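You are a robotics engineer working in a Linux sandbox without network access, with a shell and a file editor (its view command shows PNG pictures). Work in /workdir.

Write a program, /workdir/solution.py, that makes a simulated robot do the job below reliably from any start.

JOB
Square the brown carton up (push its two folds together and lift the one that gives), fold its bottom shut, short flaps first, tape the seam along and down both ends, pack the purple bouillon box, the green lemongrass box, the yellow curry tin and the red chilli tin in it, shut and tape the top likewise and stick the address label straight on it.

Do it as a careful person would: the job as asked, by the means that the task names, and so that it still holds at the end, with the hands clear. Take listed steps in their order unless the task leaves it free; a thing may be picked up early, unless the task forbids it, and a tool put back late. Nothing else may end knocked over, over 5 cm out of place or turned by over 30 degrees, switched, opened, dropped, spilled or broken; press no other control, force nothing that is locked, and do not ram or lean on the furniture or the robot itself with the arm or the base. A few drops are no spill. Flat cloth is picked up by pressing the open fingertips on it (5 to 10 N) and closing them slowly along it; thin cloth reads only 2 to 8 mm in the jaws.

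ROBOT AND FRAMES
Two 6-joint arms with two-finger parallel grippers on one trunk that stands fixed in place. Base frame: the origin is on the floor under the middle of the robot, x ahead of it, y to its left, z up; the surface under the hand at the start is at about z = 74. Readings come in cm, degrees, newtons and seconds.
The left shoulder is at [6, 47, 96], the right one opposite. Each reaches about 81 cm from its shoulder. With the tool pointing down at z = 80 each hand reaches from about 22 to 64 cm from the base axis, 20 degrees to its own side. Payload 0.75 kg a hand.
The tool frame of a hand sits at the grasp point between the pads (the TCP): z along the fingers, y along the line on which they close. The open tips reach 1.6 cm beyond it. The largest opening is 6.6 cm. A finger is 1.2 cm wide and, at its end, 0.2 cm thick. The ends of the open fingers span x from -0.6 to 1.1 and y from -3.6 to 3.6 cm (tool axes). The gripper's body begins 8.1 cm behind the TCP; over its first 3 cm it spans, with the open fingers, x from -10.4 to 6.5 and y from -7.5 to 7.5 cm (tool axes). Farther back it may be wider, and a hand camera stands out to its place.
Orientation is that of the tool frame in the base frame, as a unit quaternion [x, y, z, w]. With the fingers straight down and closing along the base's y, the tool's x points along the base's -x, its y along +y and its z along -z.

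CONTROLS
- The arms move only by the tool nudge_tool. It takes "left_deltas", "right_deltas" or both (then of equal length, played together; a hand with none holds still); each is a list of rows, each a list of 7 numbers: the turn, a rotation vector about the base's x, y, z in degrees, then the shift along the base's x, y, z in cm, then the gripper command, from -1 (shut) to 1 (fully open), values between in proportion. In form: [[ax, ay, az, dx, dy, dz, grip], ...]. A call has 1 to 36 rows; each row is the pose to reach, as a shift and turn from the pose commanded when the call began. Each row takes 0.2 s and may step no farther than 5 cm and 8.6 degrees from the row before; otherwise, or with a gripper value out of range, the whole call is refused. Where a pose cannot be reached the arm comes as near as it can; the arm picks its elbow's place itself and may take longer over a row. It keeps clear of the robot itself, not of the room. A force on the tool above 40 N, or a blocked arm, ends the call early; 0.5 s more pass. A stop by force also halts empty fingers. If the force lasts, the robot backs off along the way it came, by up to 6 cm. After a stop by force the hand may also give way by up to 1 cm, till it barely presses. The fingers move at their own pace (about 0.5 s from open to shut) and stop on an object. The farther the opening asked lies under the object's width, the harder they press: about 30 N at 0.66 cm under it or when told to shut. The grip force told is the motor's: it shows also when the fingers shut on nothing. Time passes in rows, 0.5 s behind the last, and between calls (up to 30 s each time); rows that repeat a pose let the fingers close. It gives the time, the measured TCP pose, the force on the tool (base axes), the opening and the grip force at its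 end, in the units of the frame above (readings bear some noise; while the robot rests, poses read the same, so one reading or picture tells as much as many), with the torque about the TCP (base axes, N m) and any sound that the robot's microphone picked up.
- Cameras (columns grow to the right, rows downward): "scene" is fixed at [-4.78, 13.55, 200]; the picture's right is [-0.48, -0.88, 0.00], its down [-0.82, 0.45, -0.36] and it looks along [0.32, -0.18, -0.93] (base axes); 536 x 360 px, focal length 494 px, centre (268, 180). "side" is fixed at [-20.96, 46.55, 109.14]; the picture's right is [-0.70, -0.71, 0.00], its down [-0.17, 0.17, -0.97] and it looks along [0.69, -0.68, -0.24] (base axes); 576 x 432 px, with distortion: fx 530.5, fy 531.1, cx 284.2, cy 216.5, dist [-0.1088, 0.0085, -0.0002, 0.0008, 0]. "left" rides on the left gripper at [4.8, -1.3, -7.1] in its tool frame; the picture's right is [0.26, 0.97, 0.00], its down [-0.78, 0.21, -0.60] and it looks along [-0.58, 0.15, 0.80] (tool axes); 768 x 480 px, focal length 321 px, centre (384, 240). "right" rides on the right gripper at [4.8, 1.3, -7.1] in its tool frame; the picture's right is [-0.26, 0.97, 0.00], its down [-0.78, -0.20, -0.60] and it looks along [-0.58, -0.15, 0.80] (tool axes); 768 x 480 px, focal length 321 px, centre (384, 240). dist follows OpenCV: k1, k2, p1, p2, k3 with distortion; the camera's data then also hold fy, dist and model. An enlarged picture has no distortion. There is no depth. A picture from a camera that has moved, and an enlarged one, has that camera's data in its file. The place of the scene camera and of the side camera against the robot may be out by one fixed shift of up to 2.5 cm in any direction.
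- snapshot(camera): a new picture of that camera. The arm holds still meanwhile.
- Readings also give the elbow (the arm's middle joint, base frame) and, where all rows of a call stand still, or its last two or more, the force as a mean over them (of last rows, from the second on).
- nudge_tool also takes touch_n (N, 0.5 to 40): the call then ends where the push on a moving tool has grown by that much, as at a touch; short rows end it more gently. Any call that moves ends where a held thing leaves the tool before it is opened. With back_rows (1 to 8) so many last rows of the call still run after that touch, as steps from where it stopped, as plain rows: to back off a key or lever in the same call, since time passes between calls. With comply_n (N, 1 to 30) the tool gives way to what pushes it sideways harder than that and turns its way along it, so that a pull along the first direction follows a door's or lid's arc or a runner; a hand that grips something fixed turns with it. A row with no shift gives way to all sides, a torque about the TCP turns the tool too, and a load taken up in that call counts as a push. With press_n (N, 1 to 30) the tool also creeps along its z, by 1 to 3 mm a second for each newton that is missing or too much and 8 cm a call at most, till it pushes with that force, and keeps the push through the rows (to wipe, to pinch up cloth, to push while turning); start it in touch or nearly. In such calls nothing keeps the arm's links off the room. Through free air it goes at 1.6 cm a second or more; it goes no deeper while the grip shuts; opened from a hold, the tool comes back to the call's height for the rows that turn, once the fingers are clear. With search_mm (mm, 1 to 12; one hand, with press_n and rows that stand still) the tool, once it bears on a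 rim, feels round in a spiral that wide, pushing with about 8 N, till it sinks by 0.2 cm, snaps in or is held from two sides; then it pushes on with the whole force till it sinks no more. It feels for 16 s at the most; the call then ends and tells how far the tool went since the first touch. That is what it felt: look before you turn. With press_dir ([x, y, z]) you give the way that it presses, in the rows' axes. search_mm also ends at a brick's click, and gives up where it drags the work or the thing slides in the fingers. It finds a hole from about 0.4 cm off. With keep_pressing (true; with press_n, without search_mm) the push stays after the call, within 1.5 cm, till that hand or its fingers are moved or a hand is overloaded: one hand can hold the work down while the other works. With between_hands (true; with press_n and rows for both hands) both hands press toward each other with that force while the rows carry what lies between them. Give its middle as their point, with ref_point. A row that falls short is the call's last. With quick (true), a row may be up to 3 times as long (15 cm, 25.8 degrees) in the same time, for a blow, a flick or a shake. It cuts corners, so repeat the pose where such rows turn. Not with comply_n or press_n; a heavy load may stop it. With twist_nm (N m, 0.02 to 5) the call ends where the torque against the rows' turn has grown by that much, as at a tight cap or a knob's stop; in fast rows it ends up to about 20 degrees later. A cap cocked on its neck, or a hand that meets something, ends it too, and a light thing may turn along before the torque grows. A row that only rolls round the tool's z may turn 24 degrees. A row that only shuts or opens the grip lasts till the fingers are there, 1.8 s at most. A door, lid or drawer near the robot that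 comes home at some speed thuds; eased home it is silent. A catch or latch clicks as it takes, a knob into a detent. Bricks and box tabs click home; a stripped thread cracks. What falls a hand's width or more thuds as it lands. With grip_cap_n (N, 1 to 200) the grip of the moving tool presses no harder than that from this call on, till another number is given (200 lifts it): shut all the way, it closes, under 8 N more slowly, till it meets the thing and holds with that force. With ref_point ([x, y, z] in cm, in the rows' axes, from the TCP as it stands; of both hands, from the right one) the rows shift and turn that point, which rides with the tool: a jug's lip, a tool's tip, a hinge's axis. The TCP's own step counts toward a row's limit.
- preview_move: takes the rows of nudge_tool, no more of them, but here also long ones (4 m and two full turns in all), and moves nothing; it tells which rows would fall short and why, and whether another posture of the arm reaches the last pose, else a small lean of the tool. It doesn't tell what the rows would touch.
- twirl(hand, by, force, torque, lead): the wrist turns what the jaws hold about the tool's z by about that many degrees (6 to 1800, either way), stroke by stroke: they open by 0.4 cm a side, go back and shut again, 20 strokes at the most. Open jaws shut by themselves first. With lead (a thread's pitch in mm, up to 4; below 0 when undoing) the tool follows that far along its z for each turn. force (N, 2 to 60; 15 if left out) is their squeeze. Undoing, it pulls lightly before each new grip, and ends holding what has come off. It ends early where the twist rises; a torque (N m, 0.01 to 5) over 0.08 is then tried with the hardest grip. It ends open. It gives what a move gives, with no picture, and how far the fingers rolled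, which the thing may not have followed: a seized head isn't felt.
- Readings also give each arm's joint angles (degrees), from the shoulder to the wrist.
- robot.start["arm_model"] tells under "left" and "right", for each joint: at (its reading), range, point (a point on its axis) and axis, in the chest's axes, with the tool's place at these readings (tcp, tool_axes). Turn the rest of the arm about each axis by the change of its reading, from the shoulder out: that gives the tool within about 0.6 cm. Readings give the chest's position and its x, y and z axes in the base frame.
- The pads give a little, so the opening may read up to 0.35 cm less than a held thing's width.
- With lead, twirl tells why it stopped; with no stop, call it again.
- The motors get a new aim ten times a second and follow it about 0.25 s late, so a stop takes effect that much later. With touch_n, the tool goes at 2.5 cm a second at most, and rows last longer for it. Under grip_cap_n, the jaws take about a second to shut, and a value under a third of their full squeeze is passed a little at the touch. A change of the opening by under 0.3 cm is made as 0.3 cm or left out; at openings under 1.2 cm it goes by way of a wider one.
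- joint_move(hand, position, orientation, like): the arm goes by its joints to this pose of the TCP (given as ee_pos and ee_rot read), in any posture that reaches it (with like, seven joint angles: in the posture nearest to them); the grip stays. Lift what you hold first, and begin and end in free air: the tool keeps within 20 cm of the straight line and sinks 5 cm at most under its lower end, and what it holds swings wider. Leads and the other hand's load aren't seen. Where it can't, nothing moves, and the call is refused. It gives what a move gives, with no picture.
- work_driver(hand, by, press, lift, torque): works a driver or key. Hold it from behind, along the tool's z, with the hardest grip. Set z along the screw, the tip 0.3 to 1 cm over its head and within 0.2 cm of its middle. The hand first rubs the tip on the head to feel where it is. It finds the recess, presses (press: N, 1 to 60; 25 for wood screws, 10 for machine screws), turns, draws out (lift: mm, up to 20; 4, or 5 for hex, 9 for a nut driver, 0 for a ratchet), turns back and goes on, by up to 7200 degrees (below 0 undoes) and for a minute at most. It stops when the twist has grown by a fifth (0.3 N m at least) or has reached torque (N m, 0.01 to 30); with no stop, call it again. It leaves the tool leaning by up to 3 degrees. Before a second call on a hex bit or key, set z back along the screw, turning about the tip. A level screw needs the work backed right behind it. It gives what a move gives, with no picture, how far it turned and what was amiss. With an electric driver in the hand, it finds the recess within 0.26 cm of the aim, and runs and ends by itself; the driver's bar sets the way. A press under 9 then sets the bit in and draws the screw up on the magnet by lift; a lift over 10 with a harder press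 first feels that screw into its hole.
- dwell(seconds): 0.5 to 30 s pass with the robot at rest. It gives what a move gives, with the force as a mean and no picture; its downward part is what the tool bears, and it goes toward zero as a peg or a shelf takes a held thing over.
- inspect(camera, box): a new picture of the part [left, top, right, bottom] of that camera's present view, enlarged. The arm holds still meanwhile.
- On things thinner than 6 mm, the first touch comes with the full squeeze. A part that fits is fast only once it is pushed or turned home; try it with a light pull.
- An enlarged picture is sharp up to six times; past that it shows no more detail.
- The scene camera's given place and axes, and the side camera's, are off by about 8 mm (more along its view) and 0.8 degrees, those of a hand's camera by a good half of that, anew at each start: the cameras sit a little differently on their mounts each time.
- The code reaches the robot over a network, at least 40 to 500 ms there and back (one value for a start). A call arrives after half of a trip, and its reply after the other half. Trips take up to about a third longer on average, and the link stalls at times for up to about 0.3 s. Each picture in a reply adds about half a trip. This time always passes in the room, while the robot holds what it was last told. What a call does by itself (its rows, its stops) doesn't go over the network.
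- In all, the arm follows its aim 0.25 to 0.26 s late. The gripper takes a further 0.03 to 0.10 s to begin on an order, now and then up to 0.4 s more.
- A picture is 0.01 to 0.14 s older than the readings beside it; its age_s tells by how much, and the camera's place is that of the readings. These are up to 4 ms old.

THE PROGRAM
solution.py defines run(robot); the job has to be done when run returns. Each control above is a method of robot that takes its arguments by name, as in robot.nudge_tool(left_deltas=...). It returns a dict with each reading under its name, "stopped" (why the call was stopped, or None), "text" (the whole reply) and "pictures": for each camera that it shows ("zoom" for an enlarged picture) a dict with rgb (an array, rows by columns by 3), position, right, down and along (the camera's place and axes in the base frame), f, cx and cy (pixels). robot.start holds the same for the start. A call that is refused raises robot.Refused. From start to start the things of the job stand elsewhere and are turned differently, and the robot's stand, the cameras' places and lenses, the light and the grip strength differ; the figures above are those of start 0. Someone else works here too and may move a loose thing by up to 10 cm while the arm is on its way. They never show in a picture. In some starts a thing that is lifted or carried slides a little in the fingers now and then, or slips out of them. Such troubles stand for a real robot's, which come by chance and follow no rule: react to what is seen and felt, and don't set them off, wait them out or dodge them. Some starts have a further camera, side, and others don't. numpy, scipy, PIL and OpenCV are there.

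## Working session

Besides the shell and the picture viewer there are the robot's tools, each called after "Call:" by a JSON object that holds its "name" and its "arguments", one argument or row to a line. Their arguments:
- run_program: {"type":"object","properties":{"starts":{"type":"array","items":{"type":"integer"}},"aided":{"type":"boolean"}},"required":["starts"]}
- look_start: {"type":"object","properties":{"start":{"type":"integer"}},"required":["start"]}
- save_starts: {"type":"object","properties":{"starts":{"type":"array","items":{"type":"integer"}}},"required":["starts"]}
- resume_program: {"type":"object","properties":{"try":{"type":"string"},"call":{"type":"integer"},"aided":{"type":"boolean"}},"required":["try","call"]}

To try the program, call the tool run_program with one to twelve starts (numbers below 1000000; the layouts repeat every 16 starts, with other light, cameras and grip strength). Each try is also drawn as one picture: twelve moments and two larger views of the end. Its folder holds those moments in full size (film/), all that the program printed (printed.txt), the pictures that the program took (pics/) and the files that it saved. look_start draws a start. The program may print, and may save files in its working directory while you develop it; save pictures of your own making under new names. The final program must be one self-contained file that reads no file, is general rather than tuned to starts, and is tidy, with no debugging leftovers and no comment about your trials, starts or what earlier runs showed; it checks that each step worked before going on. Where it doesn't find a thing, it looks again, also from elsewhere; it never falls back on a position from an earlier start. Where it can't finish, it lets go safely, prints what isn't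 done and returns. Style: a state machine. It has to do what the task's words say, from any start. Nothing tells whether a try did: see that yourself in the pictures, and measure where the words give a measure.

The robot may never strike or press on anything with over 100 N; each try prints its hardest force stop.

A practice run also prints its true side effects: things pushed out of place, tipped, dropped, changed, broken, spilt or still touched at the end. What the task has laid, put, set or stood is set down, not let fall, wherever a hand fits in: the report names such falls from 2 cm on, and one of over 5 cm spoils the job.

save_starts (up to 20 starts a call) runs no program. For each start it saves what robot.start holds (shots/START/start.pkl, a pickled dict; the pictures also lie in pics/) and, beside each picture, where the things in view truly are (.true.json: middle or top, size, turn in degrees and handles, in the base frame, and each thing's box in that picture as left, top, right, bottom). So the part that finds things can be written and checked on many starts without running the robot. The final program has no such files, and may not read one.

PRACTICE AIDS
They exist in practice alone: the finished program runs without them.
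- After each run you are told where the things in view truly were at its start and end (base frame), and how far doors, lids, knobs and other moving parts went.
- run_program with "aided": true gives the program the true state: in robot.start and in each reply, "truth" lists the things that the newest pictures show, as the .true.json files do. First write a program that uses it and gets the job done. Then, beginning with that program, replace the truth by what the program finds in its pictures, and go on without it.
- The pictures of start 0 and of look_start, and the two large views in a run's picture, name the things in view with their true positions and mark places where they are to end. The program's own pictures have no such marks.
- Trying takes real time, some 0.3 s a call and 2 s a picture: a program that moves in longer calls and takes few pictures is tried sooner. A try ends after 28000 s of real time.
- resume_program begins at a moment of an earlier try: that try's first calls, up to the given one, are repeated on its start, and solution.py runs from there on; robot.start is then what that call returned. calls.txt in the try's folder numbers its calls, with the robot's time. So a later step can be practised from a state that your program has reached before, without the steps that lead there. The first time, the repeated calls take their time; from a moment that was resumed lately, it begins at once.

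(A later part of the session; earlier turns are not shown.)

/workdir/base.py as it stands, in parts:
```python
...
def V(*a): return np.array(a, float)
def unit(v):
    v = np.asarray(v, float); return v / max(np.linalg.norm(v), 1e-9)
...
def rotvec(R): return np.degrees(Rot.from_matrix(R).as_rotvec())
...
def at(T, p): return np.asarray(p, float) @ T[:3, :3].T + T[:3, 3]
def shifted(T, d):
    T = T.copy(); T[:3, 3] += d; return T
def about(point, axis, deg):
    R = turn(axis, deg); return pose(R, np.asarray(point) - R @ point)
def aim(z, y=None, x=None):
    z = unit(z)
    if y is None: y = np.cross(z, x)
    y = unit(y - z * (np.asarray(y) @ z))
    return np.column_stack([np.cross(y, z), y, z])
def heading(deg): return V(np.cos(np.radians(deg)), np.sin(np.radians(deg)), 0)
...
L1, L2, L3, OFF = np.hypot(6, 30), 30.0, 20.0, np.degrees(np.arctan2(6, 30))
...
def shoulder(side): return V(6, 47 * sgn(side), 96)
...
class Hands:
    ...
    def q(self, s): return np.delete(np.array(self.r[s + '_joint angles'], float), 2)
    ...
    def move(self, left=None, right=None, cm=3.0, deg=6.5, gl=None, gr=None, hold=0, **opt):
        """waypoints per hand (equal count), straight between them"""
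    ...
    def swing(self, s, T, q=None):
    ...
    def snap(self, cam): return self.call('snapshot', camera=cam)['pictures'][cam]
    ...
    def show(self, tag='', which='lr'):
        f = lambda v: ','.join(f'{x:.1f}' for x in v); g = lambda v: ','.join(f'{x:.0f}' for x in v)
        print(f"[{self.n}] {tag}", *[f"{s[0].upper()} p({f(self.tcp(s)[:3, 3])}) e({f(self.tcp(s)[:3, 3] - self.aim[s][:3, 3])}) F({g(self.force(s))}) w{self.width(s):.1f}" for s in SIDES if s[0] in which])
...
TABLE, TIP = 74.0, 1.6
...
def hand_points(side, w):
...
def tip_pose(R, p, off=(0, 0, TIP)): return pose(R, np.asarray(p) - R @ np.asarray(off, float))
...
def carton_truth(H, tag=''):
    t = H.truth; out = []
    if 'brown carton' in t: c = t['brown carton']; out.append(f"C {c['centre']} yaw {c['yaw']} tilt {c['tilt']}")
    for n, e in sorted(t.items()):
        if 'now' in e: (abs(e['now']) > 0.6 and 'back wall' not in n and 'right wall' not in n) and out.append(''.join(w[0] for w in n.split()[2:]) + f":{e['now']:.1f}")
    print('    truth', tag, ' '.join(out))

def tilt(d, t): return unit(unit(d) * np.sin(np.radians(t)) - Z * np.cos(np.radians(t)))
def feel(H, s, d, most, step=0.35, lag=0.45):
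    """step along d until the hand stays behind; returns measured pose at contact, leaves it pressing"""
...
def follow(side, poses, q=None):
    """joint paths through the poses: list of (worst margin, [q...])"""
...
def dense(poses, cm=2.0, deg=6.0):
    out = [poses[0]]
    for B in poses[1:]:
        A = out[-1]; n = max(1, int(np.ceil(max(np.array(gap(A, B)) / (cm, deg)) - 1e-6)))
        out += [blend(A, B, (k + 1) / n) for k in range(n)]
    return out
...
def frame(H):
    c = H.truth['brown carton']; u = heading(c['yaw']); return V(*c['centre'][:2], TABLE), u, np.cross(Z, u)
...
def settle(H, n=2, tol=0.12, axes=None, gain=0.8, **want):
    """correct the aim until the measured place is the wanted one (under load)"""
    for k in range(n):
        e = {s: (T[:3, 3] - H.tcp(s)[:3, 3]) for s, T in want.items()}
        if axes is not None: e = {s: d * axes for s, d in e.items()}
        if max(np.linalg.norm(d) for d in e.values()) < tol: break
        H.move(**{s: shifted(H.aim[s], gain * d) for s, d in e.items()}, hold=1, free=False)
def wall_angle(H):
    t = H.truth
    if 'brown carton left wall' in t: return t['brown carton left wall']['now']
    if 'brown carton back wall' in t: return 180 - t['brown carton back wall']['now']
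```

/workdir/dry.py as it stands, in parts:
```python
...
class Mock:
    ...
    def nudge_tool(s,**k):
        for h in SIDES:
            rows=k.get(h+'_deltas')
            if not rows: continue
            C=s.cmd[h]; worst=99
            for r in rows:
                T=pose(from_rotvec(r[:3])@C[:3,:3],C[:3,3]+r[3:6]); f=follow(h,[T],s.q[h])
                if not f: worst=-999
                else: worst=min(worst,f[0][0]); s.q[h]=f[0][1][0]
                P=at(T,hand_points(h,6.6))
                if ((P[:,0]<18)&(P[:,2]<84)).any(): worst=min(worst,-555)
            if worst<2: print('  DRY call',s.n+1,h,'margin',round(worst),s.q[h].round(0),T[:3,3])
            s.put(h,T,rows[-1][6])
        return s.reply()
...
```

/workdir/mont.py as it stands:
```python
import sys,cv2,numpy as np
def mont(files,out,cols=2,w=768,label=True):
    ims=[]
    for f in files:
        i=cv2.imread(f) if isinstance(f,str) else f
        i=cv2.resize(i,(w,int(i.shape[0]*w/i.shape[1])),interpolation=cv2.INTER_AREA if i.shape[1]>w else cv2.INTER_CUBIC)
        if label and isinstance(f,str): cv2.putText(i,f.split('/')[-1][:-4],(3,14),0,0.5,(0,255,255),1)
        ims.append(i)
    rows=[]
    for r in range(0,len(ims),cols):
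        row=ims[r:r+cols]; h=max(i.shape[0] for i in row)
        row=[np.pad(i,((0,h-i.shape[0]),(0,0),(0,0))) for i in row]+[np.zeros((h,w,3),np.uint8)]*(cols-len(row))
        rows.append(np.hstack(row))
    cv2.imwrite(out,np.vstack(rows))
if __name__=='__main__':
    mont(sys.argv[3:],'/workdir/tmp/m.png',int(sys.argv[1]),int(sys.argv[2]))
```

```bash
cd /workdir && cat >> base.py <<'EOF'
def sind(a): return np.sin(np.radians(a))
def cosd(a): return np.cos(np.radians(a))
def radial(side, p): return unit((np.asarray(p, float) - shoulder(side)) * (1, 1, 0))
def start_q(side, poses):
    r = follow(side, dense(poses))
    if not r or r[0][0] < 2: print('  check', side, 'fails', r and (round(r[0][0]), r[0][1][0].round(0), r[0][1][-1].round(0)))
    return r[0][1][0] if r else None
EOF
cat > steps.py <<'EOF'
from base import *
def drag(H,o2,yaw2):
    o,u,v=frame(H); u2=heading(yaw2); v2=np.cross(Z,u2); o2=V(*o2,TABLE)
    def hands(o,u,v,z):
        a,b=o-5*u+Z*(z+1.0),o+18*u+Z*(z+1.2)
        return tip_pose(aim(tilt(u,35),x=-u),a),tip_pose(aim(tilt(-u,15),x=u),b)
    L,R=hands(o,u,v,10); L2,R2=hands(o2,u2,v2,0)
    H.swing('right',R,start_q('right',[R,R2])); H.swing('left',L,start_q('left',[L,L2]))
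    H.move(*hands(o,u,v,5)); H.move(*hands(o,u,v,1.3),hold=1)
    a=feel(H,'left',-Z,3); b=feel(H,'right',-Z,3); L,R=hands(o,u,v,0)
    dl,dr=a[2,3]-L[2,3]-0.35,b[2,3]-R[2,3]-0.35
    H.move(shifted(L2,Z*dl),shifted(R2,Z*dr),cm=1,hold=1,free=False)
    H.move(shifted(L2,Z*4),shifted(R2,Z*10)); carton_truth(H,'dragged')
def crack(H):
    o,u,v=frame(H)
    RL=aim(tilt(u,42),x=-u); RR=aim(tilt(v,56),x=u)
    s=np.sign(-RR[2,1]); off=(0,3.5*s,TIP)
    Lp=o-1*u-1*v; Rp=o+19*u-14.0*v
    H.swing('right',tip_pose(RR,Rp+Z*12,off),start_q('right',[tip_pose(RR,Rp+Z*8,off),tip_pose(RR,Rp-Z,off),tip_pose(RR,Rp+4*v,off)]))
    H.move(left=tip_pose(RL,Lp+Z*7),right=tip_pose(RR,Rp+Z*6,off))
    H.move(left=tip_pose(RL,Lp+Z*3),right=tip_pose(RR,Rp+Z*1.0,off),hold=1)
    TR=feel(H,'right',-Z,3)
    T=shifted(TR,Z*0.4); H.move(right=[shifted(TR,Z*0.9),T],hold=1,free=False); settle(H,right=T)
    T=shifted(T,v*3.2); H.move(right=T,cm=0.5,hold=1,free=False); carton_truth(H,'in')
    TL=feel(H,'left',-Z,4); H.move(left=shifted(TL,-Z*1.0),free=False); dz=TL[2,3]-tip_pose(RL,Lp+Z*1.4)[2,3]
    H.move(right=[shifted(T,v*0.2+Z*1.0),shifted(T,v*2.0+Z*0.8)],cm=0.4,hold=1,free=False); H.show('deep'); carton_truth(H)
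    pin=shifted(T,v*1.8-Z*0.7)
    H.move(left=shifted(TL,Z*3),right=pin,cm=1.0,hold=1,free=False); carton_truth(H,'pin')
    o,u,v=frame(H)
    hinge=o+11*u-2*v
    def left(th,push): return tip_pose(aim(tilt(u,30+th*0.55),x=v),hinge-u*(22*cosd(th)-push+0.3)+Z*(22*sind(th)-0.4+dz))
    H.move(left=[shifted(left(2,-1.5),Z*6),shifted(left(2,-1.5),Z*2.5)],gl=-1)
    H.move(left=left(2,-1.5),hold=1); H.move(left=left(2,1.4),cm=0.5,hold=1,free=False); H.show('push'); carton_truth(H)
    tip=at(pin,off)
    def right(roll): return about(tip,RR[:,2],roll)@pin
    sg=np.sign((at(right(10),(0,-3.3*s,TIP))-at(pin,(0,-3.3*s,TIP)))@u)
    for ths,roll in (((5,10,15,20),0),((25,30),15),((35,40),28),((45,50),33)):
        H.move(left=[left(t,1.4) for t in ths],right=right(sg*roll),cm=0.7,hold=1,free=False); H.show(ths[-1]); carton_truth(H)
        assert wall_angle(H)>8
    H.move(left=[left(t,p) for t,p in ((40,1),(30,0.5),(22,0))],right=right(sg*15),cm=1.5,hold=1,free=False); carton_truth(H,'back')
    H.move(right=[shifted(right(0),Z*1.3),shifted(right(0),-v*4+Z*1.5)],cm=0.7,hold=1,free=False); carton_truth(H)
    H.move(left=[left(t,p) for t,p in ((12,-0.5),(3,-1.5))],cm=1.0,hold=2,free=False); carton_truth(H,'rest')
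    H.move(right=shifted(H.aim['right'],Z*12-v*2))
    assert wall_angle(H)>8
def push_folds(H,peaks=(45,70,95,112)):
    o,u,v=frame(H); th0=wall_angle(H) or 20
    hinge=o+11*u+Z*0.35
    def folds(th):
        lean=np.degrees(np.arctan2(15*sind(th),22+15*cosd(th)))*np.clip((th-th0-5)/40,0,1)
        return hinge+22*(-u*cosd(lean)+Z*sind(lean)), hinge+15*(u*cosd(th-lean)+Z*sind(th-lean))
    def hands(th,push):
        a,b=folds(th); tl=30+20*np.clip((th-30)/90,0,1); tr=26
        deep=min(2.0,max(0,a[2]-TABLE-0.5))
        return (tip_pose(aim(tilt(u,tl),x=v),a+u*(push-0.4)+tilt(u,tl-20)*deep),
                tip_pose(aim(tilt(-u,tr),x=u),b-u*(push-0.2)+tilt(-u,tr-18)*2,(-0.55,0,TIP)))
    L0,R0=hands(th0,-1.5)
    H.swing('right',shifted(R0,Z*9),start_q('right',[shifted(R0,Z*8),R0]+[hands(t,0)[1] for t in (40,70,100,128)]))
    H.move(left=[shifted(L0,Z*2),L0],right=[shifted(R0,Z*4),R0],cm=1.5,hold=1)
    L,R=hands(th0,0.3); H.move(left=L,right=R,cm=0.5,hold=1,free=False); H.show('folds'); carton_truth(H)
    last=th0
    for th in peaks:
        w=[hands(t,0.8) for t in np.linspace(last,th,5)[1:]]; last=th
        H.move(left=[a for a,b in w],right=[b for a,b in w],cm=0.7,hold=1,free=False); H.show(th); carton_truth(H)
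    H.snap('side')
    w=[hands(t,0) for t in (100,90,80)]
    H.move(left=[a for a,b in w],right=[b for a,b in w],cm=0.7,hold=1,free=False); H.show('eased'); carton_truth(H)
    H.move(left=shifted(H.aim['left'],-u*8-Z*5),right=shifted(H.aim['right'],u*2+Z*2),cm=1,hold=2,free=False); carton_truth(H)
EOF
cat > solution.py <<'EOF'
import sys; sys.path.insert(0,'/workdir')
from steps import *
def run(robot):
    H=Hands(robot)
    drag(H,(43.5,-11),-85); crack(H); push_folds(H)
EOF
sed -i 's/^if __name__==.__main__.:/if __name__=="__main__":\n    import base; base.wall_angle=lambda H: 20/' dry.py; python3 dry.py 2
```

```text
  DRY call 24 right margin -555 [ 77.  12. 155. -87.  56.  74.] [ 26.59 -30.4   83.77]
  DRY call 25 right margin -555 [ 77.  27. 153. -97.  56.  90.] [ 26.64 -30.19  78.8 ]
  DRY call 26 right margin -555 [ 77.  28. 153. -97.  56.  91.] [ 26.62 -30.28  78.45]
  DRY call 27 right margin -555 [ 77.  29. 153. -98.  56.  92.] [ 26.62 -30.28  78.1 ]
  DRY call 28 right margin -555 [ 77.  30. 152. -98.  56.  93.] [ 26.62 -30.28  77.75]
  DRY call 29 right margin -555 [ 77.  31. 152. -99.  56.  94.] [ 26.62 -30.28  77.4 ]
  DRY call 30 right margin -555 [ 77.  32. 152. -99.  57.  95.] [ 26.62 -30.28  77.05]
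  DRY call 31 right margin -555 [ 77.  29. 153. -98.  56.  92.] [ 26.62 -30.27  78.2 ]
  DRY call 32 right margin -555 [  68.   29.  152. -106.   56.   90.] [ 29.87 -30.58  78.31]
  DRY call 42 left margin 2 [ 51.  68.  46.  44.  43. -73.] [ 41.09 -10.72  74.6 ]
  DRY call 43 right margin -555 [  62.   27.  151. -110.   55.   87.] [ 31.83 -30.87  79.  ]
  DRY call 44 right margin -555 [  63.   31.  150. -111.   56.   91.] [ 31.57 -30.74  77.5 ]
  DRY call 48 left margin 1 [  45.   47.   74.   50.   42. -174.] [41.06 -3.05 82.07]
  DRY call 48 right margin -555 [  63.   31.  150. -111.   56.   91.] [ 31.57 -30.74  77.5 ]
  DRY call 49 left margin -2 [  46.   44.   73.   56.   43. -177.] [40.84 -4.73 85.65]
  DRY call 49 right margin -555 [  62.   31.  152. -113.   57.  108.] [ 31.37 -31.93  77.38]
  DRY call 50 left margin -4 [  46.   44.   71.   61.   43. -179.] [40.55 -6.81 88.7 ]
  DRY call 50 right margin -555 [  62.   32.  153. -115.   58.  123.] [ 31.13 -32.64  77.14]
  DRY call 51 left margin -5 [  48.   46.   67.   66.   44. -180.] [40.15 -9.29 89.84]
  DRY call 51 right margin -555 [  62.   33.  153. -116.   58.  129.] [ 31.02 -32.9   77.01]
  DRY call 52 left margin -5 [  44.   46.   77.   52.   42. -177.] [40.94 -1.68 81.4 ]
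  DRY call 52 right margin -555 [  62.   30.  152. -113.   57.  108.] [ 31.6  -31.27  77.97]
  DRY call 53 right margin -555 [ 75.  25. 153. -99.  56.  89.] [ 27.63 -30.17  79.47]
  DRY call 54 left margin -2 [  44.   51.   76.   41.   39. -171.] [41.24  0.99 74.68]
  DRY call 55 right margin -555 [ 81. -10. 153. -71.  61.  48.] [ 25.61 -30.02  91.45]
  DRY call 65 left margin -12 [  38.   44.   82.   55.   43. -187.] [43.76  3.65 80.84]
dry ok
```

```bash
cd /workdir && cat >> base.py <<'EOF'
def enter(H, side, path, direct=True):
    """bring the hand to path[0] in a posture from which the whole path can be followed"""
    r = follow(side, dense([H.aim[side]] + path), H.q(side)) if direct else []
    if r and r[0][0] > 5 and np.abs(np.diff(r[0][1], axis=0)).max() < 20: return H.move(**{side: path[0]})
    return H.swing(side, path[0], start_q(side, path))
EOF
python3 - <<'EOF'
s=open('/workdir/steps.py').read()
s=s.replace("carton_truth(H,'dragged')","carton_truth(H,'dragged')\n    if hasattr(H.robot,'put'): H.truth['brown carton'].update(centre=[*o2[:2],74.2],yaw=yaw2)")
s=s.replace("""    H.move(left=[shifted(left(2,-1.5),Z*6),shifted(left(2,-1.5),Z*2.5)],gl=-1)
""","""    H.move(left=shifted(TL,Z*8-u*4),gl=-1); enter(H,'left',[shifted(left(2,-1.5),Z*9),left(2,0),left(25,1),left(50,1)])
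    H.move(left=shifted(left(2,-1.5),Z*5)); H.move(left=shifted(left(2,-1.5),Z*2.0))
""")
open('/workdir/steps.py','w').write(s)
EOF
python3 dry.py 2
```

```text
dry ok
```

Call:
{"name": "run_program", "arguments": {
  "starts": [2],
  "aided": true
}}

```text
start 2: the program crashed; ended at 37 s after 26 calls; force stops 0; side effects: none; picture: runs/036_start2/film.png
truly, at the start (base frame, cm): brown carton middle [41.9, -12.8, 74.2], turned -96.0 degrees; purple bouillon box middle [27.1, 11.5, 75.6], turned -2.0 degrees; brown carton inside top [37.4, -12.4, 81.8], turned -96.0 degrees; green lemongrass box middle [29.8, 23.0, 75.7], turned 155.0 degrees; yellow curry tin middle [44.5, 10.6, 75.9], turned -79.0 degrees; red chilli tin middle [46.4, 19.6, 75.8], turned -160.0 degrees; address label middle [55.1, 8.5, 81.5], turned -84.0 degrees; brown carton left bottom flap middle [33.8, -8.4, 74.8], turned to 0.0 degrees (shut 90.0, open 0.0); brown carton front bottom flap middle [33.1, -11.9, 74.2], turned to 0.0 degrees (shut 90.0, open 0.0); brown carton left wall middle [42.3, -9.4, 74.8], turned to 2.0 degrees (shut 90.0, open 0.0); brown carton back bottom flap middle [31.4, -26.8, 75.1], turned to 0.0 degrees (shut 90.0, open 0.0); brown carton back wall middle [40.2, -27.7, 75.1], turned to 178.0 degrees (shut 90.0, open 0.0); brown carton right bottom flap middle [31.4, -30.3, 74.4], turned to -0.0 degrees (shut 90.0, open 0.0); brown carton left top flap middle [50.7, -10.3, 74.8], turned to 0.0 degrees (shut 90.0, open 0.0); brown carton front top flap middle [50.7, -13.8, 74.2], turned to 0.0 degrees (shut 90.0, open 0.0); brown carton right wall middle [39.8, -31.3, 74.4], turned to 2.0 degrees (shut 90.0, open 0.0)
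truly, at the end (base frame, cm): brown carton middle [43.3, -11.1, 74.2], turned -84.0 degrees; purple bouillon box middle [27.1, 11.5, 75.6], turned -2.0 degrees; brown carton inside top [38.8, -11.6, 81.8], turned -84.0 degrees; green lemongrass box middle [29.8, 23.0, 75.7], turned 155.0 degrees; yellow curry tin middle [44.5, 10.6, 75.9], turned -79.0 degrees; red chilli tin middle [46.4, 19.6, 75.8], turned -160.0 degrees; address label middle [55.1, 8.5, 81.5], turned -84.0 degrees; brown carton left wall middle [42.9, -7.6, 74.8], turned to 2.0 degrees (shut 90.0, open 0.0); brown carton right bottom flap middle [36.9, -30.4, 74.4], turned to -0.0 degrees (shut 90.0, open 0.0); brown carton back bottom flap middle [36.1, -27.0, 75.1], turned to 0.0 degrees (shut 90.0, open 0.0); brown carton left bottom flap middle [34.4, -8.6, 74.8], turned to 0.0 degrees (shut 90.0, open 0.0); brown carton front bottom flap middle [34.4, -12.1, 74.2], turned to 0.1 degrees (shut 90.0, open 0.0); brown carton left top flap middle [51.3, -6.7, 74.8], turned to 0.0 degrees (shut 90.0, open 0.0); brown carton front top flap middle [52.1, -10.1, 74.2], turned to 0.0 degrees (shut 90.0, open 0.0); brown carton right wall middle [45.3, -29.5, 74.4], turned to 2.0 degrees (shut 90.0, open 0.0); brown carton back wall middle [44.9, -26.0, 75.1], turned to 178.0 degrees (shut 90.0, open 0.0)
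truly, parts that move: brown carton left bottom flap turns from 90 (shut) to 0 (open) degrees: 0 at the start, 0 to 0 on the way, 0 at the end; brown carton front bottom flap turns from 90 (shut) to 0 (open) degrees: 0 at the start, 0 to 0.1 on the way, 0.1 at the end; brown carton left wall turns from 90 (shut) to 0 (open) degrees: 2 at the start, 2 to 2 on the way, 2 at the end; brown carton back bottom flap turns from 90 (shut) to 0 (open) degrees: 0 at the start, 0 to 0 on the way, 0 at the end; brown carton back wall turns from 90 (shut) to 0 (open) degrees: 178 at the start, 178 to 178 on the way, 178 at the end; brown carton right bottom flap turns from 90 (shut) to 0 (open) degrees: -0 at the start, -0 to -0 on the way, -0 at the end; brown carton left top flap turns from 90 (shut) to 0 (open) degrees: 0 at the start, 0 to 0 on the way, 0 at the end; brown carton front top flap turns from 90 (shut) to 0 (open) degrees: 0 at the start, 0 to 0 on the way, 0 at the end
    truth dragged C [43.3, -11.1, 74.2] yaw -84.0 tilt 0 lw:2.0
  ! 20 None ["right hand out of reach, approached as far as the arm can: row 1 (row 1: the arm would meet the robot's body; short by 0.3 cm and 0.0 degrees)"]
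  ! 21 None ["right hand out of reach, approached as far as the arm can: row 1 (row 1: the arm would meet the robot's body; short by 0.5 cm and 0.0 degrees)"]
  ! 22 None ["right hand out of reach, approached as far as the arm can: row 1 (row 1: the arm would meet the robot's body; short by 0.4 cm and 0.0 degrees)"]
  ! 23 None ["right hand out of reach, approached as far as the arm can: row 1 (row 1: the arm would meet the robot's body; short by 0.5 cm and 0.0 degrees)"]
  ! 24 None ["right hand out of reach, approached as far as the arm can: row 1 (row 1: the arm would meet the robot's body; short by 0.5 cm and 0.0 degrees)"]
  ! 25 None ["right hand out of reach, approached as far as the arm can: row 1 (row 1: the arm would meet the robot's body; short by 0.5 cm and 0.0 degrees)"]
  ! 26 None ["right hand out of reach, approached as far as the arm can: row 1 (row 1: the arm would meet the robot's body; short by 0.5 cm and 0.0 degrees)"]
Traceback (most recent call last):
  File "solution.py", line 5, in run
    drag(H,(43.5,-11),-85); crack(H); push_folds(H)
                            ~~~~~^^^
  File "/workdir/steps.py", line 24, in crack
    T=shifted(TR,Z*0.4); H.move(right=[shifted(TR,Z*0.9),T],hold=1,free=False); settle(H,right=T)
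  File "/workdir/base.py", line 19, in shifted
    T = T.copy(); T[:3, 3] += d; return T
        ^^^^^^
AttributeError: 'NoneType' object has no attribute 'copy'
```

```bash
cd /workdir && cat > solution.py <<'EOF'
import sys,re; sys.path.insert(0,'/workdir')
from steps import *
def probe(H,side,poses):
    C=H.cmd[side]; poses=[shifted(poses[0],Z*12)]+poses
    rows=[[*map(float,rotvec(T[:3,:3]@C[:3,:3].T)),*map(float,T[:3,3]-C[:3,3]),1.0] for T in poses]
    t=H.robot.preview_move(**{side+'_deltas':rows})['text']
    return t
def run(robot):
    H=Hands(robot)
    first=True
    for t in (56,45,30,0):
      R=aim(tilt(X,t),x=-Y); s=np.sign(-RR[2,1]) if False else (np.sign(-R[2,1]) or -np.sign(R[0,1])); off=(0,3.5*s,TIP)
      H.swing('right',tip_pose(R,V(36,-25,90),off))
      for y,z in ((-8,74.3),(-20,74.3),(-32,74.3),(-20,78),(-20,82),(-20,86)):
        xs=np.arange(36,2,-1.0); P=[tip_pose(R,V(x,y,z),off) for x in xs]
        txt=probe(H,'right',P)
        if first: print(txt[:700]); first=False
        m=re.search(r'row (\d+): the arm would meet',txt)
        if m:
            k=max(0,int(m.group(1))-2); pts=at(P[k],hand_points('right',6.6)); low=pts[pts[:,2]<pts[:,2].min()+6]
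            print(t,y,z,'tip x',xs[k],'wrist',(P[k][:3,3]-20*R[:,2]).round(0))
        else: print(t,y,z,txt[:120].replace('\n',' '))
EOF
```

```text
(no output)
```

Call:
{"name": "run_program", "arguments": {
  "starts": [10]
}}

```text
start 10: the program ran to its end; ended at 15 s after 28 calls; force stops 0; side effects: none; picture: runs/037_start10/film.png
truly, at the start (base frame, cm): purple bouillon box middle [28.0, 6.3, 75.6], turned -37.0 degrees; brown carton inside top [28.8, -19.2, 81.8], turned -61.0 degrees; green lemongrass box middle [30.4, 16.5, 75.7], turned 3.0 degrees; yellow curry tin middle [50.6, 1.6, 75.9], turned 10.0 degrees; red chilli tin middle [39.7, 4.4, 75.8], turned 39.0 degrees; address label middle [57.0, 13.5, 81.5], turned -88.0 degrees; brown carton back wall middle [39.9, -30.2, 75.1], turned to 178.0 degrees (shut 90.0, open 0.0); brown carton back top flap middle [47.7, -25.9, 75.1], turned to 0.0 degrees (shut 90.0, open 0.0); brown carton left wall middle [31.0, -13.9, 74.8], turned to 2.0 degrees (shut 90.0, open 0.0); brown carton back bottom flap middle [32.1, -34.4, 75.1], turned to 0.0 degrees (shut 90.0, open 0.0); brown carton front top flap middle [40.5, -12.8, 74.2], turned to 0.0 degrees (shut 90.0, open 0.0); brown carton right top flap middle [49.0, -29.2, 74.4], turned to -0.0 degrees (shut 90.0, open 0.0); brown carton left top flap middle [38.5, -9.9, 74.8], turned to 0.0 degrees (shut 90.0, open 0.0); brown carton front bottom flap middle [24.9, -21.3, 74.2], turned to 0.0 degrees (shut 90.0, open 0.0); brown carton right bottom flap middle [34.1, -37.3, 74.4], turned to -0.0 degrees (shut 90.0, open 0.0); brown carton left bottom flap middle [23.6, -18.0, 74.8], turned to 0.0 degrees (shut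 90.0, open 0.0)
truly, at the end (base frame, cm): purple bouillon box middle [28.0, 6.3, 75.6], turned -37.0 degrees; brown carton inside top [28.8, -19.2, 81.8], turned -61.0 degrees; green lemongrass box middle [30.4, 16.5, 75.7], turned 3.0 degrees; yellow curry tin middle [50.6, 1.6, 75.9], turned 10.0 degrees; red chilli tin middle [39.7, 4.4, 75.8], turned 39.0 degrees; address label middle [57.0, 13.5, 81.5], turned -88.0 degrees; brown carton back wall middle [39.9, -30.2, 75.1], turned to 178.0 degrees (shut 90.0, open 0.0); brown carton back top flap middle [47.7, -25.9, 75.1], turned to 0.0 degrees (shut 90.0, open 0.0); brown carton right top flap middle [49.0, -29.2, 74.4], turned to -0.0 degrees (shut 90.0, open 0.0); brown carton back bottom flap middle [32.1, -34.4, 75.1], turned to 0.0 degrees (shut 90.0, open 0.0); brown carton right bottom flap middle [34.1, -37.3, 74.4], turned to -0.0 degrees (shut 90.0, open 0.0); brown carton front top flap middle [40.5, -12.8, 74.2], turned to 0.0 degrees (shut 90.0, open 0.0); brown carton left wall middle [31.0, -13.9, 74.8], turned to 2.0 degrees (shut 90.0, open 0.0); brown carton left top flap middle [38.5, -9.9, 74.8], turned to 0.0 degrees (shut 90.0, open 0.0); brown carton front bottom flap middle [24.9, -21.3, 74.2], turned to 0.0 degrees (shut 90.0, open 0.0); brown carton left bottom flap middle [23.6, -18.0, 74.8], turned to 0.0 degrees (shut 90.0, open 0.0)
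truly, parts that move: brown carton back wall turns from 90 (shut) to 0 (open) degrees: 178 at the start, 178 to 178 on the way, 178 at the end; brown carton back top flap turns from 90 (shut) to 0 (open) degrees: 0 at the start, 0 to 0 on the way, 0 at the end; brown carton left wall turns from 90 (shut) to 0 (open) degrees: 2 at the start, 2 to 2 on the way, 2 at the end; brown carton back bottom flap turns from 90 (shut) to 0 (open) degrees: 0 at the start, 0 to 0 on the way, 0 at the end; brown carton front top flap turns from 90 (shut) to 0 (open) degrees: 0 at the start, 0 to 0 on the way, 0 at the end; brown carton right top flap turns from 90 (shut) to 0 (open) degrees: -0 at the start, -0 to -0 on the way, -0 at the end; brown carton left top flap turns from 90 (shut) to 0 (open) degrees: 0 at the start, 0 to 0 on the way, 0 at the end; brown carton front bottom flap turns from 90 (shut) to 0 (open) degrees: 0 at the start, 0 to 0 on the way, 0 at the end
right hand would fall short: row 6, 7, 8, 9, 10, 11, 12, 13, 14, 15, 16, 17, 18, 19, 20, 21, 22, 23, 24, 25, 26, 27, 28, 29, 30, 31, 32, 33, 34, 35 (row 6: the arm would meet the robot's body; short by 0.5 cm and 0.0 degrees; no clear posture reaches the last pose from here)
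56 -8 74.3 tip x 32.0 wrist [16. -8. 89.]
56 -20 74.3 tip x 31.0 wrist [ 15. -20.  89.]
56 -32 74.3 tip x 31.0 wrist [ 15. -32.  89.]
56 -20 78 tip x 29.0 wrist [ 13. -20.  93.]
56 -20 82 tip x 23.0 wrist [  7. -20.  97.]
56 -20 86 every row is in reach
45 -8 74.3 tip x 28.0 wrist [15. -8. 92.]
45 -20 74.3 tip x 28.0 wrist [ 15. -20.  92.]
45 -32 74.3 tip x 28.0 wrist [ 15. -32.  92.]
45 -20 78 tip x 28.0 wrist [ 15. -20.  96.]
45 -20 82 tip x 21.0 wrist [  8. -20. 100.]
45 -20 86 every row is in reach
30 -8 74.3 tip x 26.0 wrist [18. -8. 95.]
30 -20 74.3 tip x 26.0 wrist [ 18. -20.  95.]
30 -32 74.3 tip x 26.0 wrist [ 18. -32.  95.]
30 -20 78 tip x 23.0 wrist [ 15. -20.  98.]
30 -20 82 tip x 19.0 wrist [ 11. -20. 102.]
30 -20 86 every row is in reach
0 -8 74.3 tip x 21.0 wrist [24. -8. 96.]
0 -20 74.3 tip x 21.0 wrist [ 24. -20.  96.]
0 -32 74.3 tip x 21.0 wrist [ 24. -32.  96.]
0 -20 78 tip x 19.0 wrist [ 22. -20. 100.]
0 -20 82 tip x 18.0 wrist [ 22. -20. 104.]
0 -20 86 every row is in reach
```

```bash
cd /workdir
sed -i 's/P\[:,0\]<18)&(P\[:,2\]<84)/P[:,0]<19.5)\&(P[:,2]<85.5)/' dry.py
cat > solution.py <<'EOF'
import sys; sys.path.insert(0,'/workdir')
from steps import *
def run(robot):
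    H=Hands(robot)
    drag(H,(43.5,-12.5),-78); crack(H); push_folds(H)
EOF
python3 dry.py 2
```

```text
  DRY call 29 right margin -555 [ 39.  33. 158.  24. -66. -85.] [ 34.52 -33.74  77.44]
  DRY call 30 right margin -555 [ 39.  34. 158.  24. -67. -84.] [ 34.52 -33.74  77.09]
  DRY call 32 right margin -555 [ 39.  30. 159.  24. -65. -85.] [ 34.39 -33.85  78.16]
dry ok
```

Call:
{"name": "run_program", "arguments": {
  "starts": [2],
  "aided": true
}}

```text
start 2: the program crashed; ended at 63 s after 40 calls; force stops 0; side effects: none; picture: runs/038_start2/film.png
truly, at the start (base frame, cm): brown carton middle [41.9, -12.8, 74.2], turned -96.0 degrees; purple bouillon box middle [27.1, 11.5, 75.6], turned -2.0 degrees; brown carton inside top [37.4, -12.4, 81.8], turned -96.0 degrees; green lemongrass box middle [29.8, 23.0, 75.7], turned 155.0 degrees; yellow curry tin middle [44.5, 10.6, 75.9], turned -79.0 degrees; red chilli tin middle [46.4, 19.6, 75.8], turned -160.0 degrees; address label middle [55.1, 8.5, 81.5], turned -84.0 degrees; brown carton left bottom flap middle [33.8, -8.4, 74.8], turned to 0.0 degrees (shut 90.0, open 0.0); brown carton front bottom flap middle [33.1, -11.9, 74.2], turned to 0.0 degrees (shut 90.0, open 0.0); brown carton left wall middle [42.3, -9.4, 74.8], turned to 2.0 degrees (shut 90.0, open 0.0); brown carton back bottom flap middle [31.4, -26.8, 75.1], turned to 0.0 degrees (shut 90.0, open 0.0); brown carton back wall middle [40.2, -27.7, 75.1], turned to 178.0 degrees (shut 90.0, open 0.0); brown carton right bottom flap middle [31.4, -30.3, 74.4], turned to -0.0 degrees (shut 90.0, open 0.0); brown carton left top flap middle [50.7, -10.3, 74.8], turned to 0.0 degrees (shut 90.0, open 0.0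); brown carton front top flap middle [50.7, -13.8, 74.2], turned to 0.0 degrees (shut 90.0, open 0.0); brown carton right wall middle [39.8, -31.3, 74.4], turned to 2.0 degrees (shut 90.0, open 0.0)
truly, at the end (base frame, cm): brown carton middle [43.8, -11.9, 74.2], turned -68.0 degrees; purple bouillon box middle [27.1, 11.5, 75.6], turned -2.0 degrees; brown carton inside top [39.7, -13.5, 81.8], turned -68.0 degrees; green lemongrass box middle [29.8, 23.0, 75.7], turned 155.0 degrees; yellow curry tin middle [44.5, 10.6, 75.9], turned -79.0 degrees; red chilli tin middle [46.4, 19.6, 75.8], turned -160.0 degrees; address label middle [55.1, 8.5, 81.5], turned -84.0 degrees; brown carton right bottom flap middle [42.8, -32.2, 74.4], turned to -0.0 degrees (shut 90.0, open 0.0); brown carton back bottom flap middle [41.1, -29.1, 75.2], turned to -1.3 degrees (shut 90.0, open 0.0); brown carton left wall middle [42.5, -8.6, 74.8], turned to 2.0 degrees (shut 90.0, open 0.0); brown carton left bottom flap middle [34.6, -11.8, 74.8], turned to 0.0 degrees (shut 90.0, open 0.0); brown carton right wall middle [50.7, -29.1, 74.4], turned to 2.0 degrees (shut 90.0, open 0.0); brown carton back wall middle [49.4, -25.8, 75.1], turned to 178.0 degrees (shut 90.0, open 0.0); brown carton front bottom flap middle [35.6, -15.2, 74.2], turned to 0.2 degrees (shut 90.0, open 0.0); brown carton left top flap middle [50.4, -5.5, 74.8], turned to 0.0 degrees (shut 90.0, open 0.0); brown carton front top flap middle [52.1, -8.6, 74.2], turned to 0.0 degrees (shut 90.0, open 0.0)
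truly, parts that move: brown carton left bottom flap turns from 90 (shut) to 0 (open) degrees: 0 at the start, 0 to 0 on the way, 0 at the end; brown carton front bottom flap turns from 90 (shut) to 0 (open) degrees: 0 at the start, 0 to 0.2 on the way, 0.2 at the end; brown carton left wall turns from 90 (shut) to 0 (open) degrees: 2 at the start, 2 to 2 on the way, 2 at the end; brown carton back bottom flap turns from 90 (shut) to 0 (open) degrees: 0 at the start, -2.8 to 0 on the way, -1.3 at the end; brown carton back wall turns from 90 (shut) to 0 (open) degrees: 178 at the start, 178 to 178 on the way, 178 at the end; brown carton right bottom flap turns from 90 (shut) to 0 (open) degrees: -0 at the start, -0.1 to -0 on the way, -0 at the end; brown carton left top flap turns from 90 (shut) to 0 (open) degrees: 0 at the start, 0 to 0 on the way, 0 at the end; brown carton front top flap turns from 90 (shut) to 0 (open) degrees: 0 at the start, 0 to 0 on the way, 0 at the end
    truth dragged C [43.1, -12.5, 74.2] yaw -76.0 tilt 0 lw:2.0
    truth in C [43.4, -12.1, 74.2] yaw -73.0 tilt 0 lw:2.0
[32] deep L p(42.8,-11.2,76.8) e(0.6,-0.2,1.0) F(-3,6,8) w6.6 R p(39.3,-32.9,78.9) e(-0.1,-0.1,-0.3) F(-4,-3,3) w6.6
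    truth  C [44.2, -12.2, 74.2] yaw -69.0 tilt 0 bbf:-2.8 lw:2.0
    truth pin C [43.8, -11.9, 74.2] yaw -68.0 tilt 0 bbf:-1.3 lw:2.0
[39] push L p(38.1,-2.9,76.1) e(0.1,-0.2,0.1) F(-6,8,3) w0.0 R p(39.4,-32.9,78.0) e(0.1,-0.0,0.3) F(-12,-5,20) w6.4
    truth  C [43.8, -11.9, 74.2] yaw -68.0 tilt 0 bbf:-1.3 lw:2.0
[40] 20 L p(38.4,-3.7,82.6) e(0.0,0.0,0.0) F(6,-7,-4) w0.0 R p(39.4,-32.9,78.0) e(0.1,-0.0,0.3) F(-11,-6,20) w6.4
    truth  C [43.8, -11.9, 74.2] yaw -68.0 tilt 0 bbf:-1.3 lw:2.0
Traceback (most recent call last):
  File "solution.py", line 5, in run
    drag(H,(43.5,-12.5),-78); crack(H); push_folds(H)
                              ~~~~~^^^
  File "/workdir/steps.py", line 41, in crack
    assert wall_angle(H)>8
           ^^^^^^^^^^^^^^^
AssertionError
```

```bash
cd /workdir && python3 - <<'EOF'
s=open('/workdir/steps.py').read()
old=s[s.index("    H.move(right=[shifted(T,v*0.2+Z*1.0),shifted(T,v*2.0+Z*0.8)]"):s.index("    o,u,v=frame(H)\n    hinge=o+11*u-2*v")]
new='''    def edge(a,more): return shifted(T,v*(7.5*(1-cosd(a))+more)+Z*(7.5*sind(a)+0.2))
    H.move(right=[edge(4,0.2),edge(15,0.35),edge(25,0.45),edge(37,0.5)],cm=0.5,hold=1,free=False); H.show('bend'); carton_truth(H)
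    H.move(right=[edge(25,0.5),edge(15,0.5),edge(3,0.5),shifted(T,v*2.3+Z*0.7)],cm=0.6,hold=1,free=False); H.show('deep'); carton_truth(H)
    pin=shifted(T,v*2.2-Z*0.7)
    H.move(left=shifted(TL,Z*3),right=pin,cm=1.0,hold=1,free=False); carton_truth(H,'pin')
'''
s=s.replace(old,new).replace("tilt(v,56)","tilt(v,53)")
open('/workdir/steps.py','w').write(s)
EOF
sed -i 's/(43.5,-12.5),-78/(43.5,-12.5),-81/' solution.py; python3 dry.py 2
```

```text
  DRY call 25 right margin -555 [  44.   25.  158. -147.   56.   92.] [ 33.61 -33.19  78.81]
  DRY call 26 right margin -555 [  44.   26.  158. -147.   57.   93.] [ 33.5  -33.29  78.42]
  DRY call 27 right margin -555 [  44.   27.  158. -147.   58.   94.] [ 33.5  -33.29  78.07]
  DRY call 28 right margin -555 [  44.   28.  158. -148.   58.   94.] [ 33.5  -33.29  77.72]
  DRY call 29 right margin -555 [  44.   30.  158. -148.   59.   95.] [ 33.5  -33.29  77.37]
  DRY call 30 right margin -555 [  44.   31.  157. -148.   60.   95.] [ 33.5  -33.29  77.02]
  DRY call 31 right margin -555 [  44.   27.  158. -147.   57.   94.] [ 33.55 -33.25  78.17]
dry ok
```

Call:
{"name": "run_program", "arguments": {
  "starts": [2],
  "aided": true
}}

```text
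start 2: the program crashed; ended at 69 s after 42 calls; force stops 0; side effects: none; picture: runs/039_start2/film.png
truly, at the start (base frame, cm): brown carton middle [41.9, -12.8, 74.2], turned -96.0 degrees; purple bouillon box middle [27.1, 11.5, 75.6], turned -2.0 degrees; brown carton inside top [37.4, -12.4, 81.8], turned -96.0 degrees; green lemongrass box middle [29.8, 23.0, 75.7], turned 155.0 degrees; yellow curry tin middle [44.5, 10.6, 75.9], turned -79.0 degrees; red chilli tin middle [46.4, 19.6, 75.8], turned -160.0 degrees; address label middle [55.1, 8.5, 81.5], turned -84.0 degrees; brown carton left bottom flap middle [33.8, -8.4, 74.8], turned to 0.0 degrees (shut 90.0, open 0.0); brown carton front bottom flap middle [33.1, -11.9, 74.2], turned to 0.0 degrees (shut 90.0, open 0.0); brown carton left wall middle [42.3, -9.4, 74.8], turned to 2.0 degrees (shut 90.0, open 0.0); brown carton back bottom flap middle [31.4, -26.8, 75.1], turned to 0.0 degrees (shut 90.0, open 0.0); brown carton back wall middle [40.2, -27.7, 75.1], turned to 178.0 degrees (shut 90.0, open 0.0); brown carton right bottom flap middle [31.4, -30.3, 74.4], turned to -0.0 degrees (shut 90.0, open 0.0); brown carton left top flap middle [50.7, -10.3, 74.8], turned to 0.0 degrees (shut 90.0, open 0.0); brown carton front top flap middle [50.7, -13.8, 74.2], turned to 0.0 degrees (shut 90.0, open 0.0); brown carton right wall middle [39.8, -31.3, 74.4], turned to 2.0 degrees (shut 90.0, open 0.0)
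truly, at the end (base frame, cm): brown carton middle [45.2, -12.5, 74.2], turned -72.0 degrees; purple bouillon box middle [27.1, 11.5, 75.6], turned -2.0 degrees; brown carton inside top [40.9, -14.0, 81.8], turned -72.0 degrees; green lemongrass box middle [29.8, 23.0, 75.7], turned 155.0 degrees; yellow curry tin middle [44.5, 10.6, 75.9], turned -79.0 degrees; red chilli tin middle [46.4, 19.6, 75.8], turned -160.0 degrees; address label middle [55.1, 8.5, 81.5], turned -84.0 degrees; brown carton back bottom flap middle [41.5, -29.6, 75.1], turned to 0.2 degrees (shut 90.0, open 0.0); brown carton right bottom flap middle [42.9, -32.8, 74.4], turned to -0.0 degrees (shut 90.0, open 0.0); brown carton left wall middle [44.0, -9.2, 74.8], turned to 2.0 degrees (shut 90.0, open 0.0); brown carton left bottom flap middle [36.0, -11.9, 74.8], turned to 0.4 degrees (shut 90.0, open 0.0); brown carton back wall middle [49.9, -26.8, 75.1], turned to 178.0 degrees (shut 90.0, open 0.0); brown carton right wall middle [51.0, -30.1, 74.4], turned to 2.0 degrees (shut 90.0, open 0.0); brown carton front bottom flap middle [36.7, -15.3, 74.2], turned to 0.0 degrees (shut 90.0, open 0.0); brown carton left top flap middle [52.1, -6.5, 74.8], turned to 0.0 degrees (shut 90.0, open 0.0); brown carton front top flap middle [53.6, -9.7, 74.2], turned to 0.1 degrees (shut 90.0, open 0.0)
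truly, parts that move: brown carton left bottom flap turns from 90 (shut) to 0 (open) degrees: 0 at the start, 0 to 0.4 on the way, 0.4 at the end; brown carton front bottom flap turns from 90 (shut) to 0 (open) degrees: 0 at the start, 0 to 0.2 on the way, 0 at the end; brown carton left wall turns from 90 (shut) to 0 (open) degrees: 2 at the start, 2 to 2 on the way, 2 at the end; brown carton back bottom flap turns from 90 (shut) to 0 (open) degrees: 0 at the start, -0.7 to 0.2 on the way, 0.2 at the end; brown carton back wall turns from 90 (shut) to 0 (open) degrees: 178 at the start, 178 to 178 on the way, 178 at the end; brown carton right bottom flap turns from 90 (shut) to 0 (open) degrees: -0 at the start, -0 to -0 on the way, -0 at the end; brown carton left top flap turns from 90 (shut) to 0 (open) degrees: 0 at the start, 0 to 0 on the way, 0 at the end; brown carton front top flap turns from 90 (shut) to 0 (open) degrees: 0 at the start, 0 to 0.1 on the way, 0.1 at the end
    truth dragged C [43.2, -12.5, 74.2] yaw -79.0 tilt 0 lw:2.0
    truth in C [44.1, -12.0, 74.2] yaw -76.0 tilt 0 lw:2.0
[33] bend L p(42.6,-11.1,76.8) e(0.3,-0.3,1.0) F(-5,6,8) w6.6 R p(38.7,-32.5,82.8) e(0.1,-0.0,0.1) F(-1,-0,-7) w6.6
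    truth  C [44.6, -12.3, 74.2] yaw -74.0 tilt 0 lw:2.0
[34] deep L p(43.0,-10.9,76.9) e(0.7,-0.1,1.0) F(-1,4,8) w6.6 R p(38.8,-32.6,78.6) e(-0.1,-0.1,-0.1) F(-5,-1,2) w6.6
    truth  C [45.0, -11.9, 74.2] yaw -71.0 tilt 0 lw:2.0
    truth pin C [44.8, -11.8, 74.2] yaw -72.0 tilt 0 lw:2.0
[41] push L p(39.8,-2.1,76.0) e(0.2,0.1,-0.0) F(-6,7,2) w0.0 R p(38.8,-32.7,77.5) e(0.0,-0.2,0.3) F(-15,-6,23) w6.4
    truth  C [45.2, -12.5, 74.2] yaw -72.0 tilt 0 lw:2.0
[42] 20 L p(40.0,-3.1,82.4) e(0.1,0.1,-0.2) F(5,-7,-5) w0.0 R p(38.8,-32.7,77.5) e(0.0,-0.2,0.3) F(-15,-6,24) w6.4
    truth  C [45.2, -12.5, 74.2] yaw -72.0 tilt 0 lw:2.0
Traceback (most recent call last):
  File "solution.py", line 5, in run
    drag(H,(43.5,-12.5),-81); crack(H); push_folds(H)
                              ~~~~~^^^
  File "/workdir/steps.py", line 43, in crack
    assert wall_angle(H)>8
           ^^^^^^^^^^^^^^^
AssertionError
```

```bash
cd /workdir && ls runs/034_start8/pics | grep png | tr '\n' ' '; python3 mont.py 2 768 $(ls runs/034_start8/pics/0[1-9]*_right.png | head -4); sed -n 1,60p runs/039_start2/calls.txt | cut -c1-150 | sed -n 14,34p
```

```text
000_left.png 000_right.png 000_scene.png 000_side.png 013_right.png 021_right.png 024_right.png 026_right.png 040_side.png 041_right.png 14 21.4 s nudge_tool
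15 25.0 s joint_move
16 26.1 s nudge_tool
17 27.6 s nudge_tool
18 28.7 s nudge_tool
19 29.9 s nudge_tool
20 31.1 s nudge_tool
21 32.3 s nudge_tool
22 33.7 s nudge_tool
23 34.9 s nudge_tool
24 36.1 s nudge_tool
25 38.5 s nudge_tool
26 39.6 s nudge_tool
27 40.9 s nudge_tool
28 42.0 s nudge_tool
29 43.2 s nudge_tool
30 44.5 s nudge_tool
31 45.7 s nudge_tool
32 46.6 s nudge_tool
33 50.0 s nudge_tool
34 53.4 s nudge_tool
```

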